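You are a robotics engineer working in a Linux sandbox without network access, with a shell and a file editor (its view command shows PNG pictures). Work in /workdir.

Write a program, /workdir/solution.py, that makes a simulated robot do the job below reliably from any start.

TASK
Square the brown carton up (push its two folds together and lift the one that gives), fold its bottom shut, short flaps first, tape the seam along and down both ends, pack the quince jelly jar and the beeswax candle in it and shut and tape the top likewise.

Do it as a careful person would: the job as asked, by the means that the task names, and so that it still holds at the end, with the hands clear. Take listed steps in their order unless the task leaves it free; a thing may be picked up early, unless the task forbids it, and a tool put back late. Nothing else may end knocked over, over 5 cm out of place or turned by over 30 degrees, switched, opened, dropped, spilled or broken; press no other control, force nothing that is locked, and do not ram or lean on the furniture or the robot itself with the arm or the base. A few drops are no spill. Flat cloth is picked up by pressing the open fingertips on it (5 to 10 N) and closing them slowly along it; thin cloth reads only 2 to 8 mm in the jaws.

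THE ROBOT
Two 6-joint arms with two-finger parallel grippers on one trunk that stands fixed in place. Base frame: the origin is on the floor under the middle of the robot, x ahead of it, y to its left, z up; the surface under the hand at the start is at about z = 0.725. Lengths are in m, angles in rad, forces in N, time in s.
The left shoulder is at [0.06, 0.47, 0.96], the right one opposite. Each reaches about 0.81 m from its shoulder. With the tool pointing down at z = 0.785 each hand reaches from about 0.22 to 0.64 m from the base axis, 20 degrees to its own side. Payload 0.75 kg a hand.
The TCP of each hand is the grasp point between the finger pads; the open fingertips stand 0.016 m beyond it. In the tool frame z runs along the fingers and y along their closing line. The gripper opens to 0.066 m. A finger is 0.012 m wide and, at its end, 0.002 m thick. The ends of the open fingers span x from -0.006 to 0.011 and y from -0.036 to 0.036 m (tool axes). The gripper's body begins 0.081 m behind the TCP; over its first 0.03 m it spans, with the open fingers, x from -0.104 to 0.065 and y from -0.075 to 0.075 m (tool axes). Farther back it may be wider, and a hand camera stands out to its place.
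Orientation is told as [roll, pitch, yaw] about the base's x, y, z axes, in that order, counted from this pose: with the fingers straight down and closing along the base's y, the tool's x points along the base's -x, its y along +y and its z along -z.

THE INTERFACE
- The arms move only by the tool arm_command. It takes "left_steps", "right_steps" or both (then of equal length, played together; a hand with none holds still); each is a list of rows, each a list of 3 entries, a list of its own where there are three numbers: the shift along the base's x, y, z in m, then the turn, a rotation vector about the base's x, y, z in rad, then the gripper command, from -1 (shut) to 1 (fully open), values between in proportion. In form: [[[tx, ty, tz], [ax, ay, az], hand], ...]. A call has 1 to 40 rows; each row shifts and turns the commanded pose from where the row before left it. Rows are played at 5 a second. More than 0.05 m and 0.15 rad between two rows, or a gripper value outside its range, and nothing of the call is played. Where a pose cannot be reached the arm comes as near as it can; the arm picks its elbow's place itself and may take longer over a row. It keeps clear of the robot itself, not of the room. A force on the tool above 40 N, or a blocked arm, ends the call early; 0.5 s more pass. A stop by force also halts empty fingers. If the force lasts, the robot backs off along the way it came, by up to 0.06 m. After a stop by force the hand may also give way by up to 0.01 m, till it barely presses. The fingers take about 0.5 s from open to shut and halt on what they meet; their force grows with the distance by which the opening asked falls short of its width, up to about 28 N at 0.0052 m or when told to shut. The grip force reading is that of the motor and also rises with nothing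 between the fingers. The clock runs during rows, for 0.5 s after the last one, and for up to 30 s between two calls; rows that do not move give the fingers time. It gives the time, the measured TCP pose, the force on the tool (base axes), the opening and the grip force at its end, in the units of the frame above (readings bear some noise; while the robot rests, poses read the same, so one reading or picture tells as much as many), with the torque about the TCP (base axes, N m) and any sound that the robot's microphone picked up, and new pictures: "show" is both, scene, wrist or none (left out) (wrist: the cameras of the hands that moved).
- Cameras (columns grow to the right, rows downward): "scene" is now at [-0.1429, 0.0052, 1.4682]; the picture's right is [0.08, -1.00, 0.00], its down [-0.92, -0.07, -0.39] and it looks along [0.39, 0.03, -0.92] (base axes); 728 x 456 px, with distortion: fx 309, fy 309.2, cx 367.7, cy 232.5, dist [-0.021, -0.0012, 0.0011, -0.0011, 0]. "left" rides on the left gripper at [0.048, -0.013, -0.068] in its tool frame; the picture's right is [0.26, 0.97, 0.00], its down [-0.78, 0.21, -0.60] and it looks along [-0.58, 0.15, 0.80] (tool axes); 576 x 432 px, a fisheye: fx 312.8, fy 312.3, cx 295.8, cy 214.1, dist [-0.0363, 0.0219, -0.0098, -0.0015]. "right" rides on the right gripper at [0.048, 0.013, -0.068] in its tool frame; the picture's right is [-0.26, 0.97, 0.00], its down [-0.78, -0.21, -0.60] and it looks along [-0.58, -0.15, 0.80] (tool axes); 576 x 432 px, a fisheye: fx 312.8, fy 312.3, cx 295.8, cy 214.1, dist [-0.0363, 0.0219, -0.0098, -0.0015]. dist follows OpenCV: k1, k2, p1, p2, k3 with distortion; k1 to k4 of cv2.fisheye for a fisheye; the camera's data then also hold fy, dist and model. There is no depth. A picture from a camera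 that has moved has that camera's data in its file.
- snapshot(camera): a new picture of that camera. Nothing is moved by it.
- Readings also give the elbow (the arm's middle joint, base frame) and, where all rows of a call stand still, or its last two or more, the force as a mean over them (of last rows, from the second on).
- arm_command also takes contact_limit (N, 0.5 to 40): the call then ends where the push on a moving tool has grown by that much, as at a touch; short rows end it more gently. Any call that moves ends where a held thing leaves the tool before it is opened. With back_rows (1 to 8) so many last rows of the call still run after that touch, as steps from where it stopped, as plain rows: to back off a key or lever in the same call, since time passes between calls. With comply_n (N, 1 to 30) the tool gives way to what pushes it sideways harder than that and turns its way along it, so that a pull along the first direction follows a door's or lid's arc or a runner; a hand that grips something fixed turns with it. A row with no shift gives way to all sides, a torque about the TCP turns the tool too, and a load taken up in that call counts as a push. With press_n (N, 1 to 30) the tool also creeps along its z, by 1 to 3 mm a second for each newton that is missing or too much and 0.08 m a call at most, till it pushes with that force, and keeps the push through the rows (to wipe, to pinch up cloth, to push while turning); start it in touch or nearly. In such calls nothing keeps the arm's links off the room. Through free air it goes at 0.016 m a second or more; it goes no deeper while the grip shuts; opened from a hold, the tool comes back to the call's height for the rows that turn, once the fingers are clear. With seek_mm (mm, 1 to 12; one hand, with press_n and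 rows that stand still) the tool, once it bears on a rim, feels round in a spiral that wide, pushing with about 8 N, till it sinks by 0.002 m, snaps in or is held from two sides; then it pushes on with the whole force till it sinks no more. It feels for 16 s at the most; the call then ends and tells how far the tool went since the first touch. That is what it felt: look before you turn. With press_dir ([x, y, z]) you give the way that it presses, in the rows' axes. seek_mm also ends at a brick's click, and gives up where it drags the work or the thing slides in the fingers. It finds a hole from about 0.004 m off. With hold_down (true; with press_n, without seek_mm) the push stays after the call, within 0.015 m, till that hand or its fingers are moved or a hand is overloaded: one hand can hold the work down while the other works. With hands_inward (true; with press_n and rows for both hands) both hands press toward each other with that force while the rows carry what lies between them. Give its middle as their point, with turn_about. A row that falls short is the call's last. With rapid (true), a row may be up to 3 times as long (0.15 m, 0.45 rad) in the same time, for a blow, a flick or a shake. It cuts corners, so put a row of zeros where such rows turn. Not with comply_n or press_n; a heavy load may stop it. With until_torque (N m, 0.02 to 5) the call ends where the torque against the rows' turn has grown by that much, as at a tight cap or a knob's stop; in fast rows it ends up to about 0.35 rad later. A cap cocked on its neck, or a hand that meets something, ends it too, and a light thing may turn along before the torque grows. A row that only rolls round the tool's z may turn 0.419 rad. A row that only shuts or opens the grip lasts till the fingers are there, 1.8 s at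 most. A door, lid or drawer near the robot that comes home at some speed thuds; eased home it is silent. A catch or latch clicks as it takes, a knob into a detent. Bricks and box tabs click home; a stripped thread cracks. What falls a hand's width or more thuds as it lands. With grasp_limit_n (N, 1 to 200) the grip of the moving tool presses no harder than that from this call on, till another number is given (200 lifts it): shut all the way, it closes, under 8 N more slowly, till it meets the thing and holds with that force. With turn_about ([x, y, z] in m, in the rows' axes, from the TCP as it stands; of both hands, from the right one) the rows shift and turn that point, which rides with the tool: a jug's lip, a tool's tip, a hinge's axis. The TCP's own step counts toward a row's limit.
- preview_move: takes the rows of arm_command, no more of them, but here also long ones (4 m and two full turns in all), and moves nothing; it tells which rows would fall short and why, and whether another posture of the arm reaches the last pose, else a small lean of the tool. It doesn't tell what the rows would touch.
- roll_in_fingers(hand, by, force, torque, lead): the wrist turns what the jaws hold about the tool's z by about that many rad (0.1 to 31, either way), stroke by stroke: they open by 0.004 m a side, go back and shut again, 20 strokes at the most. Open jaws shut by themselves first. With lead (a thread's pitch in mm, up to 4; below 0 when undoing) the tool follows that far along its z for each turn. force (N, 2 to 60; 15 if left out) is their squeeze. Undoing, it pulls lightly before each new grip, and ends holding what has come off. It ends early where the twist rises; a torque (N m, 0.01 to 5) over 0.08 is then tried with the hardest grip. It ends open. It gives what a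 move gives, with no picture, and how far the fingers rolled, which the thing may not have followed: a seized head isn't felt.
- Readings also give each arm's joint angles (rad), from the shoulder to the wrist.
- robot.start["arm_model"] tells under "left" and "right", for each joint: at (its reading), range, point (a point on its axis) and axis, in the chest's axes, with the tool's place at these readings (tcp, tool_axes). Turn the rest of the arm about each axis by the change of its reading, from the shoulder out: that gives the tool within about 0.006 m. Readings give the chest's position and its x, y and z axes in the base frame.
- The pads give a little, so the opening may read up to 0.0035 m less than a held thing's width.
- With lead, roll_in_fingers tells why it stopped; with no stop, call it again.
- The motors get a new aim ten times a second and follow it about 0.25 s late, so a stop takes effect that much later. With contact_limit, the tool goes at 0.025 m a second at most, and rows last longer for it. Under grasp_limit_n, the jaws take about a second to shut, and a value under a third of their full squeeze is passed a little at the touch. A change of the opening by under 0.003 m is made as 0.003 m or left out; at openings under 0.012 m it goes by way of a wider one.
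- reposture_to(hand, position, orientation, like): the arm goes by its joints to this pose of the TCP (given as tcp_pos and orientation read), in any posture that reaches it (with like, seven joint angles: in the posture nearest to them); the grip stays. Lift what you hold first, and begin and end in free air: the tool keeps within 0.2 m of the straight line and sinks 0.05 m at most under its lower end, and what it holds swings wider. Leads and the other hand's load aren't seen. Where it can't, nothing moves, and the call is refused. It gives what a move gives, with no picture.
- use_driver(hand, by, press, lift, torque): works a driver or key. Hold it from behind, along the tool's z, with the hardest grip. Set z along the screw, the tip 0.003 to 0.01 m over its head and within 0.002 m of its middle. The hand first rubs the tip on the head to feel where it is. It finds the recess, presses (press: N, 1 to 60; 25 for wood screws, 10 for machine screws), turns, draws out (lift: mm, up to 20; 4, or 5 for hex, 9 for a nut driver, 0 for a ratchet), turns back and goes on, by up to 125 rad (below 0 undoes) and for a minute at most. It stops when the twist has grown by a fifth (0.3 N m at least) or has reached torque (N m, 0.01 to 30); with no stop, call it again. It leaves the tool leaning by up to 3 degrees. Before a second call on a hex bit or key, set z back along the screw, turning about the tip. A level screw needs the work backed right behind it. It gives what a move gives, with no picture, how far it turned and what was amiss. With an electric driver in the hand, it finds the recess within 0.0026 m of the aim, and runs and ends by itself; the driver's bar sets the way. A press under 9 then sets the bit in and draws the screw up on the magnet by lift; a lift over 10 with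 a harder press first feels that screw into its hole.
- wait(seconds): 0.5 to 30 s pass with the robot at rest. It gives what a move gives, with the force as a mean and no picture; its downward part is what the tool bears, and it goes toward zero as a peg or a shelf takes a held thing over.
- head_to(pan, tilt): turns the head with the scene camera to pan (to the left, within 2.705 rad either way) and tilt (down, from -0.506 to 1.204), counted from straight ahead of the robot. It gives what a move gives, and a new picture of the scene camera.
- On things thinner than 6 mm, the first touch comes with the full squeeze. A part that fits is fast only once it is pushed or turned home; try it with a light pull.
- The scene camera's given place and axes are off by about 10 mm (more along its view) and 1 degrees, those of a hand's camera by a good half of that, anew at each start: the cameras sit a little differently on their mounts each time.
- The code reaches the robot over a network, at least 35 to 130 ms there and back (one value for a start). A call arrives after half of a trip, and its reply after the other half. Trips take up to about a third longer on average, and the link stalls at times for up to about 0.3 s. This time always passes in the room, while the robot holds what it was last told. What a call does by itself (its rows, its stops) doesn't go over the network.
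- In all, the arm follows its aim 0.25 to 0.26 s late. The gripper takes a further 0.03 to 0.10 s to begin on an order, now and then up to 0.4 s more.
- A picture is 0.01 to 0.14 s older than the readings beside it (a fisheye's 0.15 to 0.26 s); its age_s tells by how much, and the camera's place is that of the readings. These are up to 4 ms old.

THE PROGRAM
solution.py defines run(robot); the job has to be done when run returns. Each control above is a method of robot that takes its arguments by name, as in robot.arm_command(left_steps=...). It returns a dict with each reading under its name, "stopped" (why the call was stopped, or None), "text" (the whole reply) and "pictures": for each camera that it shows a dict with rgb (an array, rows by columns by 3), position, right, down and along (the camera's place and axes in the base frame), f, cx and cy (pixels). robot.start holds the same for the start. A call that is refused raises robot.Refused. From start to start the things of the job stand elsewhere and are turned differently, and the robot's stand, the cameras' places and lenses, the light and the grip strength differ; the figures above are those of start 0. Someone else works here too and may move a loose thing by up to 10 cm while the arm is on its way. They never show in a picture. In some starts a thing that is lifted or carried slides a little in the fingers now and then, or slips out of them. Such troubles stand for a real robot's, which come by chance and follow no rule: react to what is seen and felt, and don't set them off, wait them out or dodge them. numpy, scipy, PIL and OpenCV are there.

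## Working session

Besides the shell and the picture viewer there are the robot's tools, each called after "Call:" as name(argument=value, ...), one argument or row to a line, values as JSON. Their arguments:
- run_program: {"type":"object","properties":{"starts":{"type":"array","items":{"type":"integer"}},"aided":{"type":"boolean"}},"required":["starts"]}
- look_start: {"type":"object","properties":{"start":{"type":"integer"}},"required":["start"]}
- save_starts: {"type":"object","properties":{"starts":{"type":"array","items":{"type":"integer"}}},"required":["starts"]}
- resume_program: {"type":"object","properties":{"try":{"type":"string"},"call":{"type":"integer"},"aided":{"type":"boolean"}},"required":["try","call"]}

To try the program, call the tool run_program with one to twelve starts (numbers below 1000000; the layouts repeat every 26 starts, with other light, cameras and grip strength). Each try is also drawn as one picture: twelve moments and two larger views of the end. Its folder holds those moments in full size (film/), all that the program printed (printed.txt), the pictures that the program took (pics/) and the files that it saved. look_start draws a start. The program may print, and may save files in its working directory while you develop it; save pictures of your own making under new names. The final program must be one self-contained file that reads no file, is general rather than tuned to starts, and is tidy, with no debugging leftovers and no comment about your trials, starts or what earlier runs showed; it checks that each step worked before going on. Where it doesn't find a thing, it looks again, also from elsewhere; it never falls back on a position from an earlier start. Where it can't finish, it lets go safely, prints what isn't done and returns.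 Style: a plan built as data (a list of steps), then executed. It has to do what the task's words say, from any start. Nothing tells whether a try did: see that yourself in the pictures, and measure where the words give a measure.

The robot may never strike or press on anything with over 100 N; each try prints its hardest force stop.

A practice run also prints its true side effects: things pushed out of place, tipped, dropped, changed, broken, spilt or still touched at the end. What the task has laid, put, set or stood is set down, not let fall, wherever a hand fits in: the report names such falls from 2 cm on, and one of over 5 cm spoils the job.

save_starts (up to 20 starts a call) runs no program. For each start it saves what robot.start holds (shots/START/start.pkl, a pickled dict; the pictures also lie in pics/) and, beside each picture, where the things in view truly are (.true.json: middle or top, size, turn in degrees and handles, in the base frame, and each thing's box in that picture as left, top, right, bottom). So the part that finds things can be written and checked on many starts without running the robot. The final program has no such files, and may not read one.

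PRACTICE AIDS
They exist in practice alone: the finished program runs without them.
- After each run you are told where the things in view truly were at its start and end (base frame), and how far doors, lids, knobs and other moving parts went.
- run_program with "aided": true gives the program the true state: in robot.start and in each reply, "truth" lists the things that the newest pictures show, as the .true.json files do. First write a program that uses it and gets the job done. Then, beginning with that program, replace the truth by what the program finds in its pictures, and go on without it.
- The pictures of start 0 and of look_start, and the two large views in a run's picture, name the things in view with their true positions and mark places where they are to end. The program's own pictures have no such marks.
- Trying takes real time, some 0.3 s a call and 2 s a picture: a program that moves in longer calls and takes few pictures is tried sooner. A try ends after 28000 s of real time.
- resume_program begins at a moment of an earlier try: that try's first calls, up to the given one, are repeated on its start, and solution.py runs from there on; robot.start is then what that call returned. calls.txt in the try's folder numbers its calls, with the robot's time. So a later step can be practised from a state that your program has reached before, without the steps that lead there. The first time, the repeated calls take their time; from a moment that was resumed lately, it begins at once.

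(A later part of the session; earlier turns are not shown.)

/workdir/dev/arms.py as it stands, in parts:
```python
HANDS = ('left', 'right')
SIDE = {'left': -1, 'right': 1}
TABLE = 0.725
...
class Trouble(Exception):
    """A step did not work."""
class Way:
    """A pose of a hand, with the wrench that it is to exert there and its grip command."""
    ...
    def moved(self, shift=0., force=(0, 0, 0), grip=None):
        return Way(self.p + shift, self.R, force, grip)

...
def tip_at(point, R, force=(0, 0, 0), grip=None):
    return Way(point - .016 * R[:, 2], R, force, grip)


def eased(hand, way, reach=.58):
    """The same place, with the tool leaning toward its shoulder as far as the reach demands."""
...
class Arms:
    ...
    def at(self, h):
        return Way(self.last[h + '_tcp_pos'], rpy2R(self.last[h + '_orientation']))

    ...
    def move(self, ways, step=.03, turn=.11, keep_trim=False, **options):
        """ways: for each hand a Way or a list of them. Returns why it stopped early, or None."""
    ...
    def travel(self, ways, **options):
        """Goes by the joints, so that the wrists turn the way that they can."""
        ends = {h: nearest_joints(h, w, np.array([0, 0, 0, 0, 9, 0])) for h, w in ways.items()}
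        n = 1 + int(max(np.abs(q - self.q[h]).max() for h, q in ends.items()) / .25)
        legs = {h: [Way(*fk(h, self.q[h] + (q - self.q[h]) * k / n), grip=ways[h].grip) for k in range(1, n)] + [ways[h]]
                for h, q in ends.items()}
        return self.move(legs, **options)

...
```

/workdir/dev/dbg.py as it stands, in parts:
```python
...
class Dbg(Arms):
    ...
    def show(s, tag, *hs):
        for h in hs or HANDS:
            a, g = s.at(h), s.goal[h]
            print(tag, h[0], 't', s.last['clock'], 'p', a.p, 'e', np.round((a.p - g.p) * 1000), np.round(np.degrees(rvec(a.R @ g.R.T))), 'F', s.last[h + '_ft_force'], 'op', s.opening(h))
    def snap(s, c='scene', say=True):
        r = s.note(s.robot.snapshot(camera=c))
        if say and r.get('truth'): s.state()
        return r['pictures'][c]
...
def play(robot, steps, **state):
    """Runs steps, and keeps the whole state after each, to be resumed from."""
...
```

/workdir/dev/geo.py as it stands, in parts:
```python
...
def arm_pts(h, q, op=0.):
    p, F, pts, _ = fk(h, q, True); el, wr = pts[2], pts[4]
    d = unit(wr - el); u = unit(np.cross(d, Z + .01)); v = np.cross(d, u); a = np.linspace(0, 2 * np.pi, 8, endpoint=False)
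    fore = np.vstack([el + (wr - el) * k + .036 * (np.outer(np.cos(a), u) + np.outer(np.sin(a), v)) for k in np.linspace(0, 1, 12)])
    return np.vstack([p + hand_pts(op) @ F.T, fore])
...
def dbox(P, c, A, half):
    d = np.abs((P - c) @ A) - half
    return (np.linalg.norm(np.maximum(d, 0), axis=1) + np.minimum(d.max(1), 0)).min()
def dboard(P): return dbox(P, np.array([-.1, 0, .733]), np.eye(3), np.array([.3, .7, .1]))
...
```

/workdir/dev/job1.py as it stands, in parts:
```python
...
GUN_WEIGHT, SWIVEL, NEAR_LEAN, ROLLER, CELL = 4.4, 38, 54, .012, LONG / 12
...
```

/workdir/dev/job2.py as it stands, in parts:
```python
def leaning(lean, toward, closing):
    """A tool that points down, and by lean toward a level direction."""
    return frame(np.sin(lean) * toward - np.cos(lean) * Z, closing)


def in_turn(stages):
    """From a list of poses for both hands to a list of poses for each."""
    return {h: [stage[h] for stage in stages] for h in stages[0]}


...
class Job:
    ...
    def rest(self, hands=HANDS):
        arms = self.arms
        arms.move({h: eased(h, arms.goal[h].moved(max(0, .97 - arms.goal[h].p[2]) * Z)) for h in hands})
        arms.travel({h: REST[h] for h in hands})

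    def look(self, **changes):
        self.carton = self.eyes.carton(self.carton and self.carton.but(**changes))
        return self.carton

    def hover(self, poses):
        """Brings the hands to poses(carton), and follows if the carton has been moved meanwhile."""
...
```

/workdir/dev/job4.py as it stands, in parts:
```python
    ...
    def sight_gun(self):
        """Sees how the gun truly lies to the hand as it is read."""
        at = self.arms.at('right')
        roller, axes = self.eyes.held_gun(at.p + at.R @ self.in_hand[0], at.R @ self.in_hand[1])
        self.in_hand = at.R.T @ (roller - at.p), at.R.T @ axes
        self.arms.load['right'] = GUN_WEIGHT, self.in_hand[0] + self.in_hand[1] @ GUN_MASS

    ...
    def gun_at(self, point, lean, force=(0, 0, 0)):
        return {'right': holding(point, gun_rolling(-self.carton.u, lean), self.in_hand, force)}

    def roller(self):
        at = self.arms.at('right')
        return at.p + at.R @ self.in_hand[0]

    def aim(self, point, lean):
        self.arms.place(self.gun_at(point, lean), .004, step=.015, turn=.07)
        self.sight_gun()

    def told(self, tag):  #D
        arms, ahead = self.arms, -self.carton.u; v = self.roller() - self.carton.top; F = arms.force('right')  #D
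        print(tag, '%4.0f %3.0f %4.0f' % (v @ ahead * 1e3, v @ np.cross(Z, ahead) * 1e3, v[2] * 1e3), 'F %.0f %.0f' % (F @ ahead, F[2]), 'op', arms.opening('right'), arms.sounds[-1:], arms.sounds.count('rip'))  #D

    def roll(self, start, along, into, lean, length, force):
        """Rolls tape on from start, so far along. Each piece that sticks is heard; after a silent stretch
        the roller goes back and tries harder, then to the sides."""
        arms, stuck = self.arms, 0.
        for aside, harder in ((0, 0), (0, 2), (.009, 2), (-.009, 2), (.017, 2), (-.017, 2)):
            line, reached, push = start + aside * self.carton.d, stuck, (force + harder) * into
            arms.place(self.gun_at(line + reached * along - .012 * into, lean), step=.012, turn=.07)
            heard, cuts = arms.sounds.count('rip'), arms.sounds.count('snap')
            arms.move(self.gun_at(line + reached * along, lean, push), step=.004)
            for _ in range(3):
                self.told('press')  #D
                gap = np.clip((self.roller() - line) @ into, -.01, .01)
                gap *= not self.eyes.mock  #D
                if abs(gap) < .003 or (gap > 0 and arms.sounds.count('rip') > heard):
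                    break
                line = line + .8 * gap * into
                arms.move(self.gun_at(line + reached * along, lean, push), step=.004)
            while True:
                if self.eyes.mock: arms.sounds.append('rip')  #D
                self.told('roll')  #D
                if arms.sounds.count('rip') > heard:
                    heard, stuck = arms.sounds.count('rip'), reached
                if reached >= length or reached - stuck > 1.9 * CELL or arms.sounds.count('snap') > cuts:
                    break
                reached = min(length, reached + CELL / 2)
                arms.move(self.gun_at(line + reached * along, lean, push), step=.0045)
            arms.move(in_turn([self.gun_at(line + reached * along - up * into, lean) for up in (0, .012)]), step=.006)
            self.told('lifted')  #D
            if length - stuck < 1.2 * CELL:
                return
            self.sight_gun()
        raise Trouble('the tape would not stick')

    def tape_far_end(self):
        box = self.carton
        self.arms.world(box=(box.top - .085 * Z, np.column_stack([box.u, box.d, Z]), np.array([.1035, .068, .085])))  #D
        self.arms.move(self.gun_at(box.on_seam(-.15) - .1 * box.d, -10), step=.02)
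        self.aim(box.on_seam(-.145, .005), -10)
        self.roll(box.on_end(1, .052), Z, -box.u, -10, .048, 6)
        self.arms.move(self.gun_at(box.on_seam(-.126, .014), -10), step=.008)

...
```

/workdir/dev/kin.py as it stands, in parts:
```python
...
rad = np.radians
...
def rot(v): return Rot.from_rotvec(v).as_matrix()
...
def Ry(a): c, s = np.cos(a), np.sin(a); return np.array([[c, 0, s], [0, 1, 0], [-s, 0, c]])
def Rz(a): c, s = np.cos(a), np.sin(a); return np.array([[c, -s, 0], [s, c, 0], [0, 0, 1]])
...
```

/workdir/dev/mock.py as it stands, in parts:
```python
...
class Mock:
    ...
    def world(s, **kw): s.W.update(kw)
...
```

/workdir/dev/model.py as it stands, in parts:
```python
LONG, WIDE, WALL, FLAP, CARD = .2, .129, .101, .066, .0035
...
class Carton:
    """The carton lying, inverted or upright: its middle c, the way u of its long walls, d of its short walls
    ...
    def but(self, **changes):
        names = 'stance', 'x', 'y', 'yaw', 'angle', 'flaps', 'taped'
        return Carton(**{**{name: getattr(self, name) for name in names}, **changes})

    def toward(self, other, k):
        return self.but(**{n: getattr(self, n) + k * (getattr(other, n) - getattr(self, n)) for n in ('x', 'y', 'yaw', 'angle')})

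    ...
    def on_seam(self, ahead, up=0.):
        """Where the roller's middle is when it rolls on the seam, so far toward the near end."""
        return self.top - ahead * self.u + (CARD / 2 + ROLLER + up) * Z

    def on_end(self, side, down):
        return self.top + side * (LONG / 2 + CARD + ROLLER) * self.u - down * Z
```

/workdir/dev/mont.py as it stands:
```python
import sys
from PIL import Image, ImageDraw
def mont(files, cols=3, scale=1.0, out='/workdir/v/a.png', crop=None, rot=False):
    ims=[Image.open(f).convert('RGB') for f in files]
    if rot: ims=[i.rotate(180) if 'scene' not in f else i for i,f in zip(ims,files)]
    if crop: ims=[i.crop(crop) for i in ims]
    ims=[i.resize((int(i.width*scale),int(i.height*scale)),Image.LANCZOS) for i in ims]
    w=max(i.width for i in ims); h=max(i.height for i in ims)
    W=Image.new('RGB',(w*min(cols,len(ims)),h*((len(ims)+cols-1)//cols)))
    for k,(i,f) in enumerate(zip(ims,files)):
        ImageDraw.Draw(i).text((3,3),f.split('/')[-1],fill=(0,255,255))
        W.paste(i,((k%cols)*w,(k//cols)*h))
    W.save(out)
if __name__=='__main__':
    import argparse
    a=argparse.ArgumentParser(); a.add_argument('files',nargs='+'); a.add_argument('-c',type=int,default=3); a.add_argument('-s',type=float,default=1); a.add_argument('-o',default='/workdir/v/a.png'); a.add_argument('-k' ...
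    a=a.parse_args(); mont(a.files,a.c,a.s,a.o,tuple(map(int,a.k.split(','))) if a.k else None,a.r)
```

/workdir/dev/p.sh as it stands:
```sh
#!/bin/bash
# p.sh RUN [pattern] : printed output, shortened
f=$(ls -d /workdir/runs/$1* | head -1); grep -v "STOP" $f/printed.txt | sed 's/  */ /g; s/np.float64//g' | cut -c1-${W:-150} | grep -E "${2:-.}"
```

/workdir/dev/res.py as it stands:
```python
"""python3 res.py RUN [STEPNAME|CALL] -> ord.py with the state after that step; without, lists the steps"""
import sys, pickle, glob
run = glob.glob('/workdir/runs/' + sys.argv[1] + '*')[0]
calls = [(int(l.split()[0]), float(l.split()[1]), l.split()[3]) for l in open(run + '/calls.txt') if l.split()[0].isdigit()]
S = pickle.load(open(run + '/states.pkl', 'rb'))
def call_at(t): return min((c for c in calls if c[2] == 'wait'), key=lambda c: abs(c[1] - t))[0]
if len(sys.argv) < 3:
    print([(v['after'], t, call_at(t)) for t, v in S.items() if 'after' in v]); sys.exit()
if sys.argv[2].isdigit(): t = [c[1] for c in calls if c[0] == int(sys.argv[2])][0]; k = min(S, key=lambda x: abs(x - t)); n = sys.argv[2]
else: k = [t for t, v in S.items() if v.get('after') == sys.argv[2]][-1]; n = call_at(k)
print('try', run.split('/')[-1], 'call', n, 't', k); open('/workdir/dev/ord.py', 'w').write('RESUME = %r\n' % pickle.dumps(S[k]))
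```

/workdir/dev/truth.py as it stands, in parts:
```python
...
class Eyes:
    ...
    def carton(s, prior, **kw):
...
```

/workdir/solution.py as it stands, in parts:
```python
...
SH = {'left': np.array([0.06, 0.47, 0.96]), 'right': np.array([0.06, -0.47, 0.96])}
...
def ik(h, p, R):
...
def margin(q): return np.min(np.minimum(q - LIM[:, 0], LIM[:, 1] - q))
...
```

View /workdir/v/a.png

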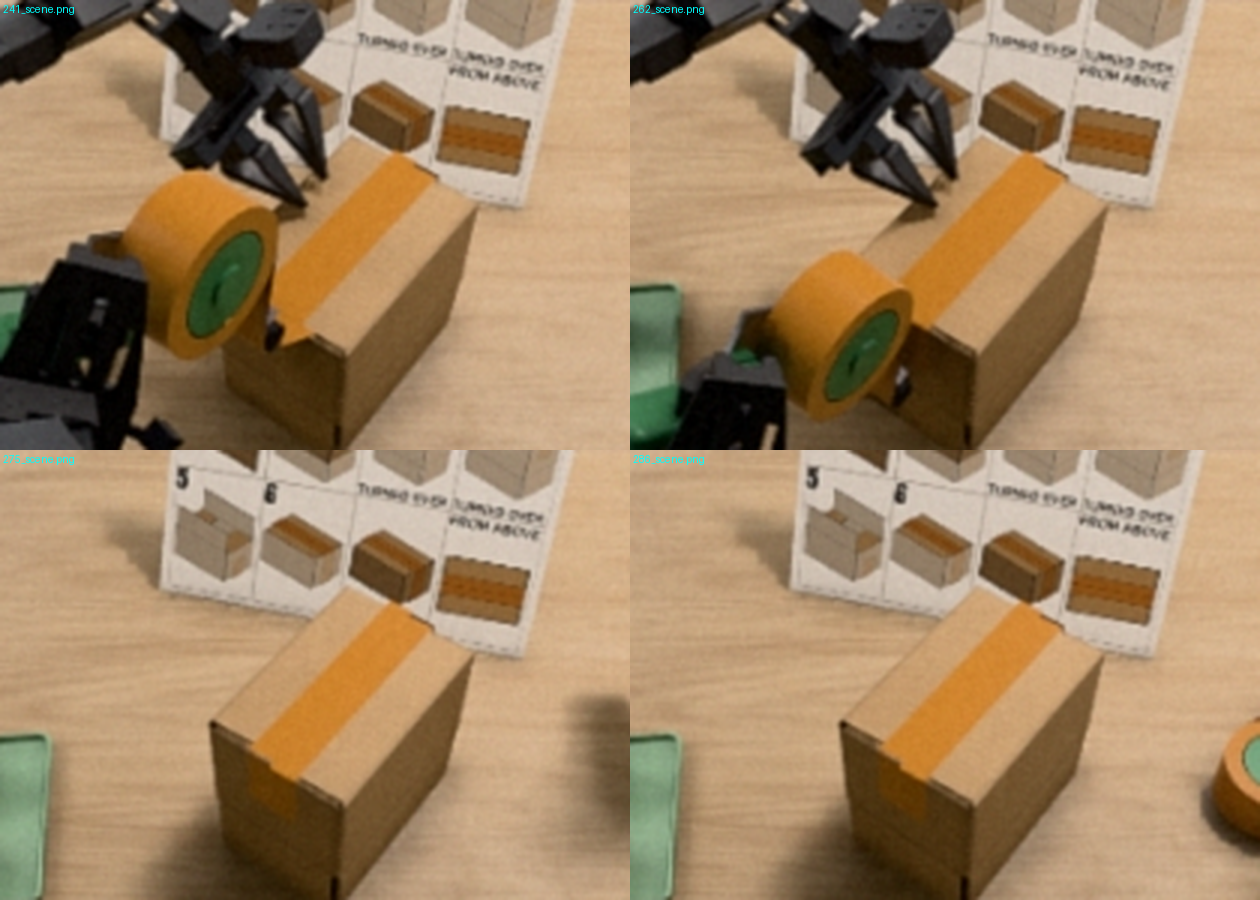

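```bash
cd /workdir/dev; python3 - <<'E'
s=open('job4.py').read()
i=s.index('    def aim(self')
j=s.index('    def told(self')
s=s[:i]+s[j:]
i=s.index('    def roll(self')
s=s[:i]+'''    def roll(self, start, along, into, lean, length, force):
        """Presses the roller on at start, rolls it so far along and lifts it."""
        arms, off = self.arms, start - .014 * into
        arms.place(self.gun_at(np.r_[off[:2], max(off[2], self.carton.on_seam(0, .008)[2])], lean), .004, step=.015, turn=.07)
        self.sight_gun()
        arms.place(self.gun_at(off, lean), step=.012, turn=.07)
        for _ in range(3):
            arms.move(self.gun_at(start, lean, force * into), step=.004)
            self.told('press')  #D
            gap, pressed = np.clip((self.roller() - start) @ into, -.01, .01), start
            gap *= not self.eyes.mock  #D
            if abs(gap) < .003:
                break
            start = start + .8 * gap * into
        for part in np.linspace(0, length, 1 + int(np.ceil(length / .04)))[1:]:
            arms.move(self.gun_at(pressed + part * along, lean, force * into), step=.0045)
            self.told('roll')  #D
            if self.eyes.mock: arms.sounds += ['rip'] * 3  #D
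        arms.move(in_turn([self.gun_at(pressed + length * along - up * into, lean) for up in (0, .014)]), step=.006)
        self.told('lifted')  #D

    def lay(self, pieces, *passes):
        """Rolls the passes till so many pieces of the strip have been heard to stick: harder and beside if need be."""
        for aside, harder in ((0, 0), (0, 2), (.008, 2), (-.008, 2), (.015, 2), (-.015, 2)):
            for start, along, into, lean, length, force in passes:
                self.roll(start + aside * self.carton.d, along, into, lean, length, force + harder)
                if self.arms.sounds.count('rip') >= pieces:
                    return
        raise Trouble('the tape would not stick')

    def tape_far_end(self):
        arms, box = self.arms, self.carton
        arms.world(box=(box.top - .085 * Z, np.column_stack([box.u, box.d, Z]), np.array([.1035, .068, .085])))  #D
        arms.sounds.clear()
        arms.move(self.gun_at(box.on_seam(-.15) - .1 * box.d, -10), step=.02)
        self.lay(3, (box.on_end(1, .052), Z, -box.u, -10, .048, 6.5))
        arms.move(self.gun_at(box.on_seam(-.128, .014), -10), step=.01)

    def tape_seam(self):
        """Once the first pieces keep the flaps down, the left hand makes way."""
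        arms, box = self.arms, self.carton
        first, middle, last = [(box.on_seam(start), -box.u, -Z, lean, length, 7)
                               for start, length, lean in ((-.096, .045, -5), (-.056, .112, 10), (.05, .047, NEAR_LEAN))]
        self.lay(6, first)
        hand = arms.at('left')
        arms.move({'left': [hand, hand.moved(.02 * Z), hand.moved(.05 * Z - .06 * box.u + .14 * box.d)]}, step=.008)
        arms.travel({'left': Way([.34, .24, 1.], self.beside_seam(0)['left'].R, grip=0)})
        self.lay(12, middle)
        self.lay(15, last, middle)

    def beside_seam(self, back, force=0.):
        box = self.carton
        R = leaning(rad(42), -box.d, box.u)
        return {'left': eased('left', tip_at(box.top + .015 * box.u + .042 * box.d + .002 * Z - back * R[:, 2], R, -force * Z, 0))}

    def tape_near_end(self):
        """The left hand keeps the carton in its place. A first press lets the gun settle in the jaws;
        at the end it tips back, so that its blade cuts."""
        arms, box = self.arms, self.carton
        arms.place(self.beside_seam(.04), .004)
        arms.move(in_turn([self.beside_seam(.004), self.beside_seam(0, 12)]), step=.006)
        arms.show('held', 'left')  #D
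        self.lay(18, *[(box.on_end(-1, .005), -Z, box.u, NEAR_LEAN, length, 7) for length in (0, .04)])
        for out, down, lean in ((.02, .045, 40), (.05, .04, 30), (.055, -.035, 22)):
            arms.move(self.gun_at(box.on_end(-1, down) - out * box.u, lean), step=.008, turn=.06)
            self.told('cut')  #D
        arms.move(self.gun_at(box.on_seam(.14, .02) - .13 * box.d, 10), step=.015)
        if self.eyes.mock: arms.sounds += ['snap']  #D
        if arms.sounds[-1] != 'snap':
            raise Trouble('the tape was not cut')
        arms.move(in_turn([self.beside_seam(0), self.beside_seam(.06)]), step=.008)
        self.look(taped=True)
        self.rest(['left'])
'''
open('job4.py','w').write(s)
E
cat > job5.py <<'E'

    def clamp(self, depth, lean, pitch, path):
        """Squeezes the inverted carton by its end walls, so far below its top, and carries it along path(carton):
        a list of its middle, yaw and pitch. Two fingertips of the left hand and one of the right bear on it."""
        arms = self.arms

        def hands(box, gap, force=0., pose=None, up=0.):
            c, yaw, tipped = pose or (box.c, box.yaw, 0)
            A, ways = Rz(yaw - box.yaw) @ rot(-tipped * box.u), {}
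            for h in HANDS:
                out = SIDE[h] * box.u
                R = A @ rot(-rad(pitch) * box.u) @ leaning(rad(lean), -out, np.cross(out, Z))
                point = c + A @ (((LONG + CARD) / 2 + .004 + gap) * out + (WALL / 2 - depth) * Z) + up * Z
                ways[h] = tip_at(point, R, -force * A @ out, 1 if h == 'left' else -1)
            return ways
        box = self.hover(lambda box: hands(box, .025, up=depth + .04))
        arms.place(hands(box, .018), .003)
        arms.move(in_turn([hands(box, 0), hands(box, 0, SQUEEZE)]), step=.005)
        arms.show('clamped'); arms.snap()  #D
        poses = path(box)
        arms.move(in_turn([hands(box, 0, SQUEEZE, pose) for pose in poses]), step=.01, turn=.06)
        arms.show('carried'); arms.snap()  #D
        arms.move(in_turn([hands(box, 0, 0, poses[-1]), hands(box, .025, 0, poses[-1])]), step=.006)
        arms.move({h: eased(h, way) for h, way in hands(box, .035, 0, poses[-1], .1).items()}, step=.02)

    def turn_square(self):
        place = self.carton.but(x=.38, y=0., yaw=-np.pi / 2)
        self.clamp(.018, 15, 0, lambda box: [(box.toward(place, k).c + lift * Z, box.toward(place, k).yaw, 0) for k, lift in
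                                             [(k, .018) for k in np.linspace(0, 1, 7)] + [(1, -.004)]])
        self.carton = place
        self.look()

    def lay_down(self):
        """Tips the inverted carton away from the robot, so that it lies with its open end toward it."""
        lying = Carton('lying', .46, 0., -np.pi / 2, taped=True)

        def path(box):
            def pose(k, lift):
                tipped = k * np.pi / 2
                low = (FLAP + WALL / 2) * np.cos(tipped) + (WIDE + CARD) / 2 * np.sin(tipped)
                return np.r_[(box.c + k * (lying.c - box.c))[:2], TABLE + low + lift], box.yaw + k * (lying.yaw - box.yaw), tipped
            return [pose(k, .02) for k in np.linspace(0, 1, 10)] + [pose(1, -.006)]
        self.clamp(.06, 40, -55, path)
        self.carton = lying
        self.rest()
        self.look()
E
echo "SQUEEZE = 6" >> job1.py
cat > r1.py <<'E'
def run(robot):
    play(robot, ['turn_square', 'lay_down', ('stand', 'upright')])
E
python3 res.py 064 look;  ./mk.sh ord.py model.py truth.py job1.py job2.py job3.py job4.py job5.py r1.py; python3 mock.py ../runs/064_start0 -1 | cut -c1-170 | tail -40
```

```text
try 064_start0 call 253 t 388.5
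==== STEP turn_square t 388.5Traceback (most recent call last):
  File "/workdir/dev/mock.py", line 75, in <module>
    runpy.run_path('/workdir/solution.py')['run'](Mock(sys.argv[1], int(sys.argv[2]) if len(sys.argv) > 2 else None))
    ~~~~~~~~~~~~~~~~~~~~~~~~~~~~~~~~~~~~~~~~~~~~~^^^^^^^^^^^^^^^^^^^^^^^^^^^^^^^^^^^^^^^^^^^^^^^^^^^^^^^^^^^^^^^^^^^^
  File "/workdir/solution.py", line 943, in run
    try: _run(L)
         ~~~~^^^
  File "/workdir/solution.py", line 927, in run
    play(robot, ['turn_square', 'lay_down', ('stand', 'upright')])
    ~~~~^^^^^^^^^^^^^^^^^^^^^^^^^^^^^^^^^^^^^^^^^^^^^^^^^^^^^^^^^^
  File "/workdir/solution.py", line 307, in play
    getattr(j, name)(*args)
    ~~~~~~~~~~~~~~~~^^^^^^^
  File "/workdir/solution.py", line 907, in turn_square
    self.clamp(.018, 15, 0, lambda box: [(box.toward(place, k).c + lift * Z, box.toward(place, k).yaw, 0) for k, lift in
    ~~~~~~~~~~^^^^^^^^^^^^^^^^^^^^^^^^^^^^^^^^^^^^^^^^^^^^^^^^^^^^^^^^^^^^^^^^^^^^^^^^^^^^^^^^^^^^^^^^^^^^^^^^^^^^^^^^^^
                                         [(k, .018) for k in np.linspace(0, 1, 7)] + [(1, -.004)]])
                                         ^^^^^^^^^^^^^^^^^^^^^^^^^^^^^^^^^^^^^^^^^^^^^^^^^^^^^^^^^^
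  File "/workdir/solution.py", line 895, in clamp
    box = self.hover(lambda box: hands(box, .025, up=depth + .04))
  File "/workdir/solution.py", line 519, in hover
    self.arms.travel(poses(before))
    ~~~~~~~~~~~~~~~~^^^^^^^^^^^^^^^
  File "/workdir/solution.py", line 206, in travel
    ends = {h: nearest_joints(h, w, np.array([0, 0, 0, 0, 9, 0])) for h, w in ways.items()}
               ~~~~~~~~~~~~~~^^^^^^^^^^^^^^^^^^^^^^^^^^^^^^^^^^^^
  File "/workdir/solution.py", line 95, in nearest_joints
    raise Trouble(f'the {hand} hand cannot reach {np.round(way.p, 3)}')
<run_path>.Trouble: the right hand cannot reach [ 0.516 -0.121  0.947]
```

```bash
cd /workdir/dev; cat > t12.py <<'E'
import runpy, os, sys, itertools
G = runpy.run_path('/workdir/solution.py'); globals().update(G)
from geo import *
JAR = np.array([.39, .31, .76])
def hand(box, h, depth, lean, pitch, sgn, gap, pose=None, up=0.):
    c, yaw, tipped = pose or (box.c, box.yaw, 0)
    A = Rz(yaw - box.yaw) @ rot(-tipped * box.u); out = SIDE[h] * box.u
    R = A @ rot(-rad(pitch) * box.u) @ leaning(rad(lean), -out, sgn * np.cross(out, Z))
    point = c + A @ (((LONG + CARD) / 2 + .004 + gap) * out + (WALL / 2 - depth) * Z) + up * Z
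    B = A @ np.column_stack([box.u, box.d, Z])
    return tip_at(point, R), (c - .033 * B[:, 2], B, np.array([.102, .066, .0835]))
def ev(box, h, depth, lean, pitch, sgn, poses, op):
    r = []; 
    for gap, pose, up in [(.025, None, depth + .03)] + [(0, p, 0) for p in poses] + [(.03, poses[-1], 0)]:
        w, bx = hand(box, h, depth, lean, pitch, sgn, gap, pose, up); qs = ik(h, w.p, w.R)
        if not qs: return 'unreachable'
        q = qs[0]; P = arm_pts(h, q, op); far = P[np.linalg.norm(P - w.tip, axis=1) > .05]
        r.append((np.linalg.norm(w.p - .2 * w.R[:, 2] - SH[h]), margin(q), q[4], dbox(far, *bx), far[:, 2].min() - TABLE, dboard(P), dbox(P, JAR, np.eye(3), np.array([.08, .05, .04])), P[:, 0].max(), *q))
    r = np.array(r)
    return 'reach %.3f margin %.2f q5 %.2f box %.3f table %.3f board %.3f jar %.3f xmax %.2f jump %.2f' % (r[:, 0].max(), r[:, 1].min(), r[:, 2].min(), *r[:, 3:7].min(0), r[:, 7].max(), np.abs(np.diff(r[:, 8:], axis=0)).max())
box = Carton('inverted', .41, -.05, rad(-35)); place = box.but(x=.38, y=0., yaw=-np.pi / 2)
poses = [(box.toward(place, k).c + .018 * Z, box.toward(place, k).yaw, 0) for k in np.linspace(0, 1, 7)]
for h in HANDS:
    for sgn in (1, -1):
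        for lean, pitch in ((15, 0), (20, 0), (20, -15), (20, 15), (10, 0)):
            print(h, sgn, lean, pitch, ev(box, h, .018, lean, pitch, sgn, poses, .066 * (h == 'left')))
box = place; lying = Carton('lying', .46, 0., -np.pi / 2)
def pose(k, lift):
    tipped = k * np.pi / 2; low = (FLAP + WALL / 2) * np.cos(tipped) + (WIDE + CARD) / 2 * np.sin(tipped)
    return np.r_[(box.c + k * (lying.c - box.c))[:2], TABLE + low + lift], box.yaw, tipped
poses = [pose(k, .02) for k in np.linspace(0, 1, 10)] + [pose(1, 0)]
for h in HANDS:
    for sgn in (1, -1):
        for lean, pitch in ((40, -55), (40, -65), (40, -75), (50, -60), (30, -65)):
            print(h, sgn, lean, pitch, ev(box, h, .06, lean, pitch, sgn, poses, .066 * (h == 'left')))
E
python3 t12.py
```

```text
left 1 15 0 reach 0.500 margin 0.73 q5 0.91 box 0.004 table 0.184 board 0.114 jar 0.149 xmax 0.46 jump 0.26
left 1 20 0 reach 0.483 margin 0.77 q5 0.77 box 0.004 table 0.182 board 0.112 jar 0.149 xmax 0.46 jump 0.30
left 1 20 -15 reach 0.508 margin 0.67 q5 0.61 box 0.001 table 0.170 board 0.101 jar 0.144 xmax 0.43 jump 0.35
left 1 20 15 reach 0.489 margin 0.74 q5 0.71 box 0.001 table 0.170 board 0.119 jar 0.144 xmax 0.48 jump 0.31
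left 1 10 0 reach 0.516 margin 0.68 q5 1.04 box 0.003 table 0.185 board 0.114 jar 0.149 xmax 0.46 jump 0.23
left -1 15 0 reach 0.500 margin -0.01 q5 0.91 box 0.004 table 0.184 board 0.114 jar 0.149 xmax 0.46 jump 6.03
left -1 20 0 reach 0.483 margin -0.00 q5 0.77 box 0.004 table 0.182 board 0.112 jar 0.149 xmax 0.46 jump 5.99
left -1 20 -15 reach 0.508 margin 0.04 q5 0.61 box 0.001 table 0.170 board 0.101 jar 0.144 xmax 0.43 jump 5.99
left -1 20 15 reach 0.489 margin -0.03 q5 0.71 box 0.001 table 0.170 board 0.119 jar 0.144 xmax 0.48 jump 6.00
left -1 10 0 reach 0.516 margin -0.02 q5 1.04 box 0.003 table 0.185 board 0.114 jar 0.149 xmax 0.46 jump 6.05
right 1 15 0 unreachable
right 1 20 0 unreachable
right 1 20 -15 reach 0.574 margin 0.45 q5 0.61 box 0.026 table 0.200 board 0.146 jar 0.370 xmax 0.60 jump 0.34
right 1 20 15 unreachable
right 1 10 0 unreachable
right -1 15 0 unreachable
right -1 20 0 unreachable
right -1 20 -15 reach 0.574 margin 0.45 q5 0.61 box 0.026 table 0.200 board 0.144 jar 0.372 xmax 0.67 jump 0.34
right -1 20 15 unreachable
right -1 10 0 unreachable
left 1 40 -55 reach 0.536 margin -0.03 q5 0.25 box 0.009 table 0.048 board 0.050 jar 0.021 xmax 0.61 jump 6.05
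left 1 40 -65 reach 0.513 margin 0.02 q5 0.24 box 0.009 table 0.055 board 0.046 jar 0.023 xmax 0.58 jump 6.03
left 1 40 -75 reach 0.489 margin -0.01 q5 0.25 box 0.009 table 0.063 board 0.020 jar 0.024 xmax 0.55 jump 6.01
left 1 50 -60 reach 0.503 margin 0.00 q5 0.50 box 0.013 table 0.048 board 0.054 jar 0.008 xmax 0.59 jump 5.78
left 1 30 -65 reach 0.535 margin 0.33 q5 0.03 box 0.005 table 0.058 board 0.039 jar 0.038 xmax 0.58 jump 1.74
left -1 40 -55 reach 0.536 margin -0.03 q5 0.25 box 0.009 table 0.048 board 0.052 jar 0.001 xmax 0.59 jump 6.05
left -1 40 -65 reach 0.513 margin 0.02 q5 0.24 box 0.009 table 0.055 board 0.050 jar 0.002 xmax 0.56 jump 6.03
left -1 40 -75 reach 0.489 margin -0.01 q5 0.25 box 0.009 table 0.063 board 0.031 jar 0.002 xmax 0.55 jump 6.01
left -1 50 -60 reach 0.503 margin 0.10 q5 0.50 box 0.013 table 0.028 board 0.059 jar -0.025 xmax 0.56 jump 0.51
left -1 30 -65 reach 0.535 margin 0.25 q5 0.03 box 0.005 table 0.058 board 0.043 jar 0.027 xmax 0.57 jump 4.58
right 1 40 -55 reach 0.536 margin -0.03 q5 0.25 box 0.024 table 0.070 board 0.050 jar 0.361 xmax 0.61 jump 6.05
right 1 40 -65 reach 0.513 margin 0.02 q5 0.24 box 0.024 table 0.078 board 0.046 jar 0.361 xmax 0.58 jump 6.03
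right 1 40 -75 reach 0.489 margin -0.01 q5 0.25 box 0.024 table 0.069 board 0.020 jar 0.361 xmax 0.55 jump 6.01
right 1 50 -60 reach 0.503 margin 0.00 q5 0.50 box 0.032 table 0.059 board 0.054 jar 0.362 xmax 0.59 jump 5.78
right 1 30 -65 reach 0.535 margin 0.33 q5 0.03 box 0.015 table 0.087 board 0.039 jar 0.343 xmax 0.58 jump 1.74
right -1 40 -55 reach 0.536 margin -0.03 q5 0.25 box 0.023 table 0.050 board 0.052 jar 0.361 xmax 0.59 jump 6.05
right -1 40 -65 reach 0.513 margin 0.02 q5 0.24 box 0.024 table 0.058 board 0.050 jar 0.361 xmax 0.56 jump 6.03
right -1 40 -75 reach 0.489 margin -0.01 q5 0.25 box 0.024 table 0.066 board 0.031 jar 0.361 xmax 0.55 jump 6.01
right -1 50 -60 reach 0.503 margin 0.10 q5 0.50 box 0.032 table 0.028 board 0.059 jar 0.362 xmax 0.56 jump 0.51
right -1 30 -65 reach 0.535 margin 0.25 q5 0.03 box 0.015 table 0.085 board 0.043 jar 0.361 xmax 0.57 jump 4.58
```

```bash
cd /workdir/dev; cat > job5.py <<'E'

    def lay_down(self):
        """Takes the inverted carton between two fingertips, high on its end walls, sets it straight
        and tips it over its far edge, so that it lies with its open end toward the robot."""
        arms, straight = self.arms, self.carton.but(x=.31, y=0., yaw=-np.pi / 2)
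        from_edge = np.array([-WIDE / 2 - .015, 0, FLAP + WALL - .022])

        def between(box, tipped=0., gap=0., force=0., up=0., pitch=-20):
            middle = box.top - (FLAP + WALL - up) * Z + Rz(box.yaw + np.pi / 2) @ (WIDE / 2 * X + Ry(rad(tipped)) @ from_edge)
            ways = {}
            for h in HANDS:
                out = SIDE[h] * box.u
                R = rot(-rad(pitch) * box.u) @ leaning(rad(25), -out, np.cross(out, Z))
                ways[h] = tip_at(middle + (LONG / 2 + .007 + gap) * out, R, -force * out, -1)
            return ways
        box = self.hover(lambda box: between(box, gap=.025, up=.045))
        arms.place(between(box, gap=.018), .003)
        arms.move(in_turn([between(box), between(box, force=SQUEEZE)]), step=.005)
        arms.show('clamped'); arms.snap()  #D
        arms.move(in_turn([between(box.toward(straight, k), force=SQUEEZE, up=.014) for k in np.linspace(0, 1, 7)]), step=.01, turn=.06)
        arms.show('carried'); arms.snap()  #D
        for angles in ([0, 10, 20, 30], [40, 50, 60], [70, 80, 90]):
            arms.move(in_turn([between(straight, a, force=SQUEEZE, up=-.003, pitch=min(a, 25) - 20) for a in angles]), step=.008, turn=.06)
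            arms.show('tipped'); arms.snap()  #D
        arms.move(in_turn([between(straight, 90, gap, up=up, pitch=5) for gap, up in ((0, 0), (.025, 0), (.035, .1))]), step=.01)
        self.carton = Carton('lying', straight.x + WIDE / 2 + FLAP + WALL / 2, 0., straight.yaw, taped=True)
        self.look()
E
cat > r1.py <<'E'
def run(robot):
    play(robot, ['lay_down', ('stand', 'upright')])
E
./mk.sh ord.py model.py truth.py job1.py job2.py job3.py job4.py job5.py r1.py; NEAR=.03 python3 mock.py ../runs/064_start0 -1 | cut -c1-170 | tail -40
```

```text
==== STEP lay_down t 388.5
clamped l t 399.2 p [0.313 0.009 0.885] e [11.  1.  1.] [-0. -0.  1.] F [2.6, -0.7, -0.2] op 0.0
clamped r t 399.2 p [ 0.469 -0.104  0.889] e [-18.  20.   6.] [1. 0. 2.] F [-1.8, -0.7, -1.1] op 0.0
   TRUE wall 87 b[105 103 91 90] t[0 0 1 ?] ton [0.365, -0.094, 0.841] y-36.0 t90
carried l t 404.9 p [0.284 0.106 0.906] e [-6. -7.  8.] [-1. -0. -1.] F [2.6, -0.7, -0.2] op 0.0
carried r t 404.9 p [ 0.284 -0.108  0.905] e [-6.  6.  8.] [ 1. -1.  1.] F [-1.8, -0.7, -1.1] op 0.0
   TRUE wall 87 b[105 103 91 90] t[0 0 1 ?] ton [0.365, -0.094, 0.841] y-36.0 t90
   ## near lay_down:902 {'left-q5': 0.029, 'right-q5': 0.029}
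tipped l t 408.4 p [0.372 0.101 0.903] e [ -8. -13.   1.] [-1.  0. -1.] F [2.6, -0.7, -0.2] op 0.0
tipped r t 408.4 p [ 0.372 -0.102  0.903] e [-7. 12.  1.] [0. 0. 1.] F [-1.8, -0.7, -1.1] op 0.0
   TRUE wall 87 b[105 103 91 90] t[0 0 1 ?] ton [0.365, -0.094, 0.841] y-36.0 t90
tipped l t 411.3 p [0.451 0.097 0.878] e [-10. -17.   0.] [-1.  0. -2.] F [2.6, -0.7, -0.2] op 0.0
tipped r t 411.3 p [ 0.452 -0.098  0.878] e [-10.  16.   0.] [ 0. -0.  2.] F [-1.8, -0.7, -1.1] op 0.0
   TRUE wall 87 b[105 103 91 90] t[0 0 1 ?] ton [0.365, -0.094, 0.841] y-36.0 t90
tipped l t 414.2 p [0.508 0.092 0.816] e [-13. -21.   0.] [-1.  0. -2.] F [2.6, -0.7, -0.2] op 0.0
tipped r t 414.2 p [ 0.508 -0.093  0.817] e [-12.  21.   1.] [1. 0. 2.] F [-1.8, -0.7, -1.1] op 0.0
   TRUE wall 87 b[105 103 91 90] t[0 0 1 ?] ton [0.365, -0.094, 0.841] y-36.0 t90
==== STEP stand upright t 417.9
pinch l t 432.5 p [0.395 0.099 0.776] e [ 1. -2. -2.] [-0.  0. -0.] F [2.6, -0.7, -0.2] op 0.0
pinch r t 432.5 p [ 0.395 -0.1    0.775] e [ 1.  2. -2.] [0. 0. 0.] F [-1.8, -0.7, -1.1] op 0.0
   TRUE wall 87 b[105 103 91 90] t[0 0 1 ?] ton [0.365, -0.094, 0.841] y-36.0 t90
turned l t 440.2 p [0.317 0.1   0.971] e [ 1. -2. -1.] [0. 0. 0.] F [2.6, -0.7, -0.2] op 0.0
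turned r t 440.2 p [ 0.317 -0.101  0.971] e [ 1.  1. -1.] [-0.  0. -0.] F [-1.8, -0.7, -1.1] op 0.0
   TRUE wall 87 b[105 103 91 90] t[0 0 1 ?] ton [0.365, -0.094, 0.841] y-36.0 t90
   STOP touch
down l t 443.3 p [0.315 0.102 0.903] e [0. 0. 0.] [0. 0. 0.] F [2.6, -0.7, -0.2] op 0.0
down r t 443.3 p [ 0.316 -0.103  0.903] e [0. 0. 0.] [0. 0. 0.] F [-1.8, -0.7, -1.1] op 0.0
   TRUE wall 87 b[105 103 91 90] t[0 0 1 ?] ton [0.365, -0.094, 0.841] y-36.0 t90
```

Call:
resume_program(
  try="064_start0",
  call=253,
  aided=true,
)

```text
start 0: the program crashed; ended at 417 s after 18 calls; force stops 2, the hardest at 44 N; side effects: gift carton is still touched; gift carton left is still touched; picture: runs/065_start0/film.png
truly, at the start (base frame, m): brown carton middle [0.354, 0.005, 0.727], turned -75.0 degrees; quince jelly jar middle [0.427, 0.326, 0.763], turned -84.0 degrees; brown carton inside top [0.311, -0.007, 0.793], turned -75.0 degrees; beeswax candle middle [0.337, 0.317, 0.76], turned 6.0 degrees; brown carton left bottom flap middle [0.268, 0.018, 0.733], turned to 0.0 degrees (shut 90.0, open 0.0); brown carton front bottom flap middle [0.273, -0.017, 0.727], turned to 0.0 degrees (shut 90.0, open 0.0); brown carton left wall middle [0.345, 0.039, 0.733], turned to 2.0 degrees (shut 90.0, open 0.0); brown carton back bottom flap middle [0.306, -0.142, 0.735], turned to 0.0 degrees (shut 90.0, open 0.0); brown carton left top flap middle [0.423, 0.059, 0.733], turned to 0.0 degrees (shut 90.0, open 0.0); brown carton back wall middle [0.387, -0.121, 0.735], turned to 178.0 degrees (shut 90.0, open 0.0); brown carton front top flap middle [0.435, 0.026, 0.727], turned to 0.0 degrees (shut 90.0, open 0.0); gift tray middle [0.382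, 0.321, 0.732], turned -84.0 degrees; brown carton back top flap middle [0.468, -0.1, 0.735], turned to 0.0 degrees (shut 90.0, open 0.0); green tape gun middle [0.383, -0.346, 0.754], turned 7.0 degrees
truly, at the end (base frame, m): brown carton middle [0.492, -0.023, 0.839], turned -66.0 degrees; quince jelly jar middle [0.427, 0.326, 0.763], turned -84.0 degrees; brown carton inside top [0.553, 0.005, 0.883], turned -66.0 degrees; beeswax candle middle [0.337, 0.317, 0.76], turned 6.0 degrees; brown carton left bottom flap middle [0.524, 0.065, 0.877], turned to 104.1 degrees (shut 90.0, open 0.0); brown carton left wall middle [0.512, 0.095, 0.839], turned to 87.1 degrees (shut 90.0, open 0.0); brown carton right bottom flap middle [0.584, -0.061, 0.878], turned to 103.0 degrees (shut 90.0, open 0.0); brown carton front bottom flap middle [0.523, -0.009, 0.889], turned to 90.8 degrees (shut 90.0, open 0.0); brown carton right wall middle [0.596, -0.091, 0.839], turned to 87.1 degrees (shut 90.0, open 0.0); brown carton back bottom flap middle [0.586, 0.013, 0.889], turned to 89.9 degrees (shut 90.0, open 0.0); brown carton back wall middle [0.616, 0.026, 0.838], turned to 92.9 degrees (shut 90.0, open 0.0); brown carton left top flap middle [0.512, 0.095, 0.759], turned to -1.0 degrees (shut 90.0, open 0.0); brown carton right top flap middle [0.595, -0.091, 0.759], turned to 1.3 degrees (shut 90.0, open 0.0); brown carton front top flap middle [0.483, -0.027, 0.757], turned to -16.9 degrees (shut 90.0, open 0.0); carton leaflet middle [0.753, -0.075, 0.858], turned -105.0 degrees; green tape gun middle [0.378, -0.349, 0.754], turned 6.0 degrees
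truly, parts that move: brown carton left bottom flap turns from 90 (shut) to 0 (open) degrees: 0 at the start, 0 to 111.3 on the way, 104.1 at the end; brown carton front bottom flap turns from 90 (shut) to 0 (open) degrees: 0 at the start, 0 to 91 on the way, 90.8 at the end; brown carton left wall turns from 90 (shut) to 0 (open) degrees: 2 at the start, 2 to 87.2 on the way, 87.1 at the end; brown carton back bottom flap turns from 90 (shut) to 0 (open) degrees: 0 at the start, 0 to 89.9 on the way, 89.9 at the end; brown carton left top flap turns from 90 (shut) to 0 (open) degrees: 0 at the start, -3.4 to 0 on the way, -1 at the end; brown carton back wall turns from 90 (shut) to 0 (open) degrees: 178 at the start, 92.8 to 178 on the way, 92.9 at the end; brown carton front top flap turns from 90 (shut) to 0 (open) degrees: 0 at the start, -16.9 to 5.2 on the way, -16.9 at the end; brown carton back top flap turns from 90 (shut) to 0 (open) degrees: 0 at the start, 0 to 0 on the way, 0 at the end
0.908] e [-5. -8. 11.] [-0. -0. -1.] F [1.4, -2.9, 0.4] op 0.0
carried r t 406.3 p [ 0.285 -0.106  0.91 ] e [-5.  7. 13.] [-0. -1.  1.] F [1.5, 2.6, -0.7] op 0.0
   TRUE wall 87 b[105 103 91 90] t[0 0 1 ?] ton [0.315, -0.015, 0.841] y-73.0 t90
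tipped l t 410.0 p [0.371 0.103 0.909] e [ -9. -10.   8.] [-0.  0. -2.] F [-2.9, 2.4, -0.1] op 0.0
tipped r t 410.0 p [ 0.368 -0.103  0.911] e [-11.  11.  10.] [-1. -1.  2.] F [-2.0, -2.8, 0.8] op 0.0
   TRUE wall 87 b[105 103 91 90] t[0 0 1 ?] ton [0.335, -0.026, 0.841] y-65.0 t90
tipped l t 413.0 p [0.461 0.105 0.904] e [-1. -8. 27.] [-1. -1. -1.] F [-8.3, 11.4, 19.6] op 0.0
tipped r t 413.0 p [ 0.453 -0.099  0.908] e [-8. 14. 31.] [ 1. -2.  2.] F [-10.9, -12.0, 21.1] op 0.0
   TRUE wall 87 b[105 103 91 90] t[-3 2 -13 ?] ton [0.419, -0.023, 0.84] y-66.0 t91
   STOP stopped in row 8 (right hand): the force on the tool passed its limit at 43 N (the readings are from after the
tipped l t 415.2 p [0.511 0.106 0.905] e [0. 0. 0.] [0. 0. 0.] F [1.5, -0.7, 5.3] op 0.0
tipped r t 415.2 p [ 0.501 -0.1    0.905] e [0. 0. 0.] [0. 0. 0.] F [3.1, 1.5, 4.3] op 0.0
   TRUE wall 87 b[104 103 91 90] t[-1 1 -13 ?] ton [0.471, -0.024, 0.84] y-66.0 t91
   STOP stopped in row 8 (left hand): the force on the tool passed its limit at 44 N (the readings are from after the 
   TRUE wall 87 b[104 103 91 90] t[-1 1 -17 ?] ton [0.492, -0.023, 0.839] y-66.0 t90
WRONG STANCE [-0.008 -0.004 -1.   ]
Traceback (most recent call last):
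  File "solution.py", line 924, in run
    try: _run(L)
         ~~~~^^^
  File "solution.py", line 908, in run
    play(robot, ['lay_down', ('stand', 'upright')])
    ~~~~^^^^^^^^^^^^^^^^^^^^^^^^^^^^^^^^^^^^^^^^^^^
  File "solution.py", line 307, in play
    getattr(j, name)(*args)
    ~~~~~~~~~~~~~~~~^^^^^^^
  File "solution.py", line 906, in lay_down
    self.look()
    ~~~~~~~~~^^
  File "solution.py", line 512, in look
    self.carton = self.eyes.carton(self.carton and self.carton.but(**changes))
                  ~~~~~~~~~~~~~~~~^^^^^^^^^^^^^^^^^^^^^^^^^^^^^^^^^^^^^^^^^^^^
  File "solution.py", line 381, in carton
    if abs(t @ prior.t) < .7: print('WRONG STANCE', t); raise Trouble('stance')
                                                        ^^^^^^^^^^^^^^^^^^^^^^^
<run_path>.Trouble: stance
```

```bash
cd /workdir/dev; ./p.sh 065 | head -8; ls ../runs/065_start0/pics/*.png; python3 mont.py $(ls ../runs/065_start0/pics/*.png | head -4) -c 2 -s 2.5 -k 240,110,500,290
```

```text
==== STEP lay_down t 388.5
 TRUE wall 87 b[105 103 91 90] t[0 0 1 ?] ton [0.365, -0.094, 0.841] y-36.0 t90
 carton inverted [ 0.406 -0.042 0.841] yaw -35.6 angle 87.2 [105. 103. 91. 90.]
clamped l t 400.4 p [0.302 0.009 0.887] e [-0. 1. 3.] [ 2. 0. -1.] F [-6.1, 7.8, 0.1] op 0.0
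clamped r t 400.4 p [ 0.488 -0.126 0.884] e [ 1. -2. 0.] [-0. 0. -0.] F [9.9, -2.1, -0.8] op 0.0
 TRUE wall 87 b[105 103 91 90] t[0 0 1 ?] ton [0.366, -0.097, 0.841] y-35.0 t90
carried l t 406.3 p [0.285 0.105 0.908] e [-5. -8. 11.] [-0. -0. -1.] F [1.4, -2.9, 0.4] op 0.0
carried r t 406.3 p [ 0.285 -0.106 0.91 ] e [-5. 7. 13.] [-0. -1. 1.] F [1.5, 2.6, -0.7] op 0.0
../runs/065_start0/pics/297_scene.png
../runs/065_start0/pics/303_scene.png
../runs/065_start0/pics/305_scene.png
../runs/065_start0/pics/307_scene.png
../runs/065_start0/pics/309_scene.png
../runs/065_start0/pics/311_scene.png
../runs/065_start0/pics/313_scene.png
```

View /workdir/v/a.png

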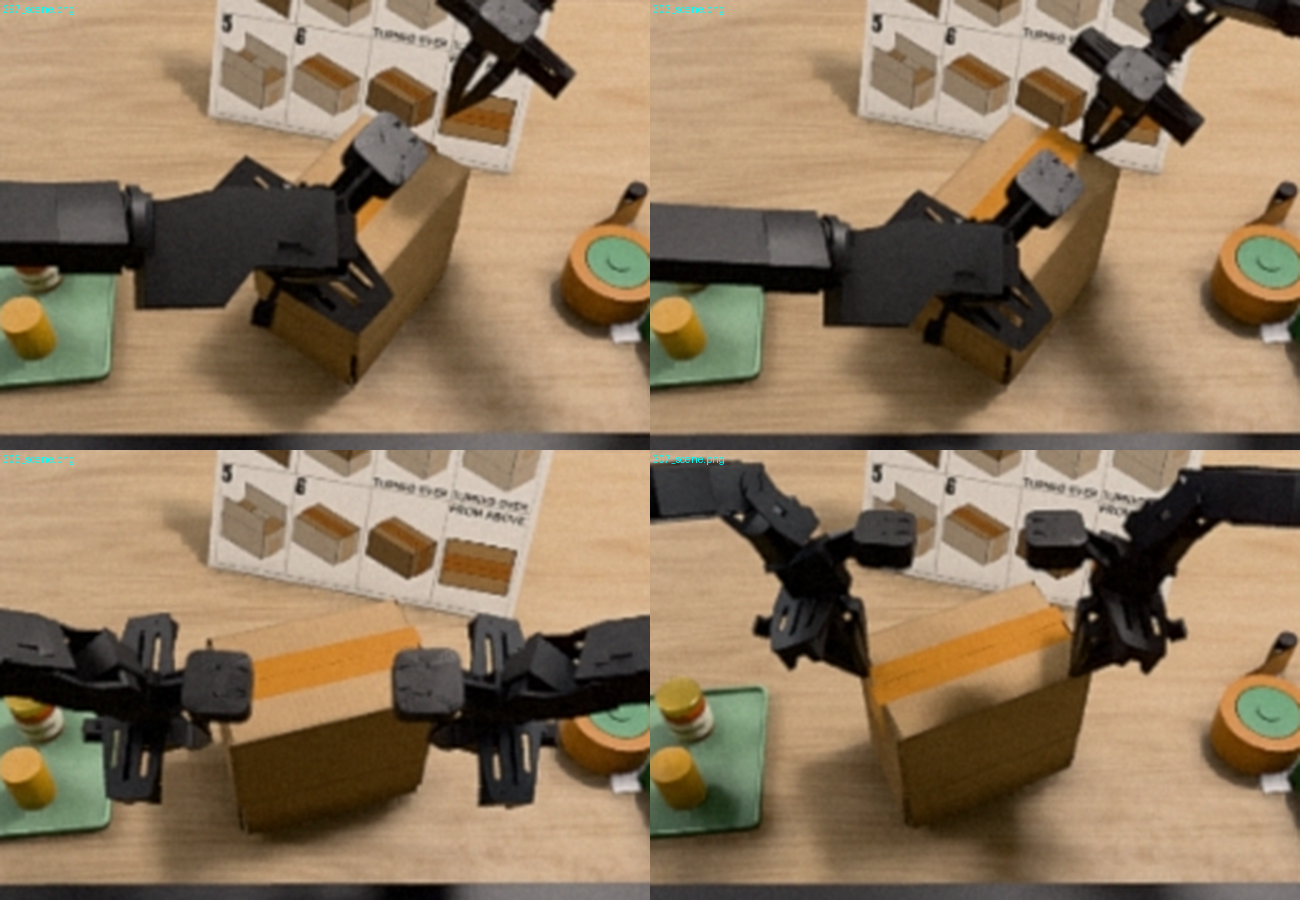

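```bash
cd /workdir/dev; sed -i 's/SQUEEZE = 6/SQUEEZE = 13/' job1.py; python3 - <<'E'
s=open('job5.py').read()
s=s.replace("FLAP + WALL - .022","FLAP + WALL - .03").replace("rad(25)","rad(30)").replace("pitch=-20","pitch=-15").replace("min(a, 25) - 20","min(a, 20) - 15").replace("up=.045","up=.055").replace("LONG / 2 + .007","LONG / 2 + .006")
s=s.replace("""        arms.move(in_turn([between(box.toward(straight, k), force=SQUEEZE, up=.014) for k in np.linspace(0, 1, 7)]), step=.01, turn=.06)
""","""        for ks in ([0], [.15, .3, .5], [.7, .85, 1]):
            arms.move(in_turn([between(box.toward(straight, k), force=SQUEEZE, up=.014) for k in ks]), step=.01, turn=.06)
            arms.show('carry'); arms.snap()  #D
""").replace("        arms.show('carried'); arms.snap()  #D\n","")
s=s.replace("""            arms.show('tipped'); arms.snap()  #D
""","""            arms.show('tipped'); arms.snap()  #D
            if not self.eyes.mock and arms.now['brown carton']['tilt'] in range(80, 100): return  #D
""")
open('job5.py','w').write(s)
E
./mk.sh ord.py model.py truth.py job1.py job2.py job3.py job4.py job5.py r1.py; NEAR=.03 python3 mock.py ../runs/064_start0 -1 | cut -c1-170 | grep -E '##|!!|Err|Trou'
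```

```text
   ## near lay_down:900 {'left-q5': 0.027}
   ## near lay_down:903 {'left-q5': 0.025, 'right-q5': 0.025}
   ## near lay_down:903 {'hands': 0.028}
```

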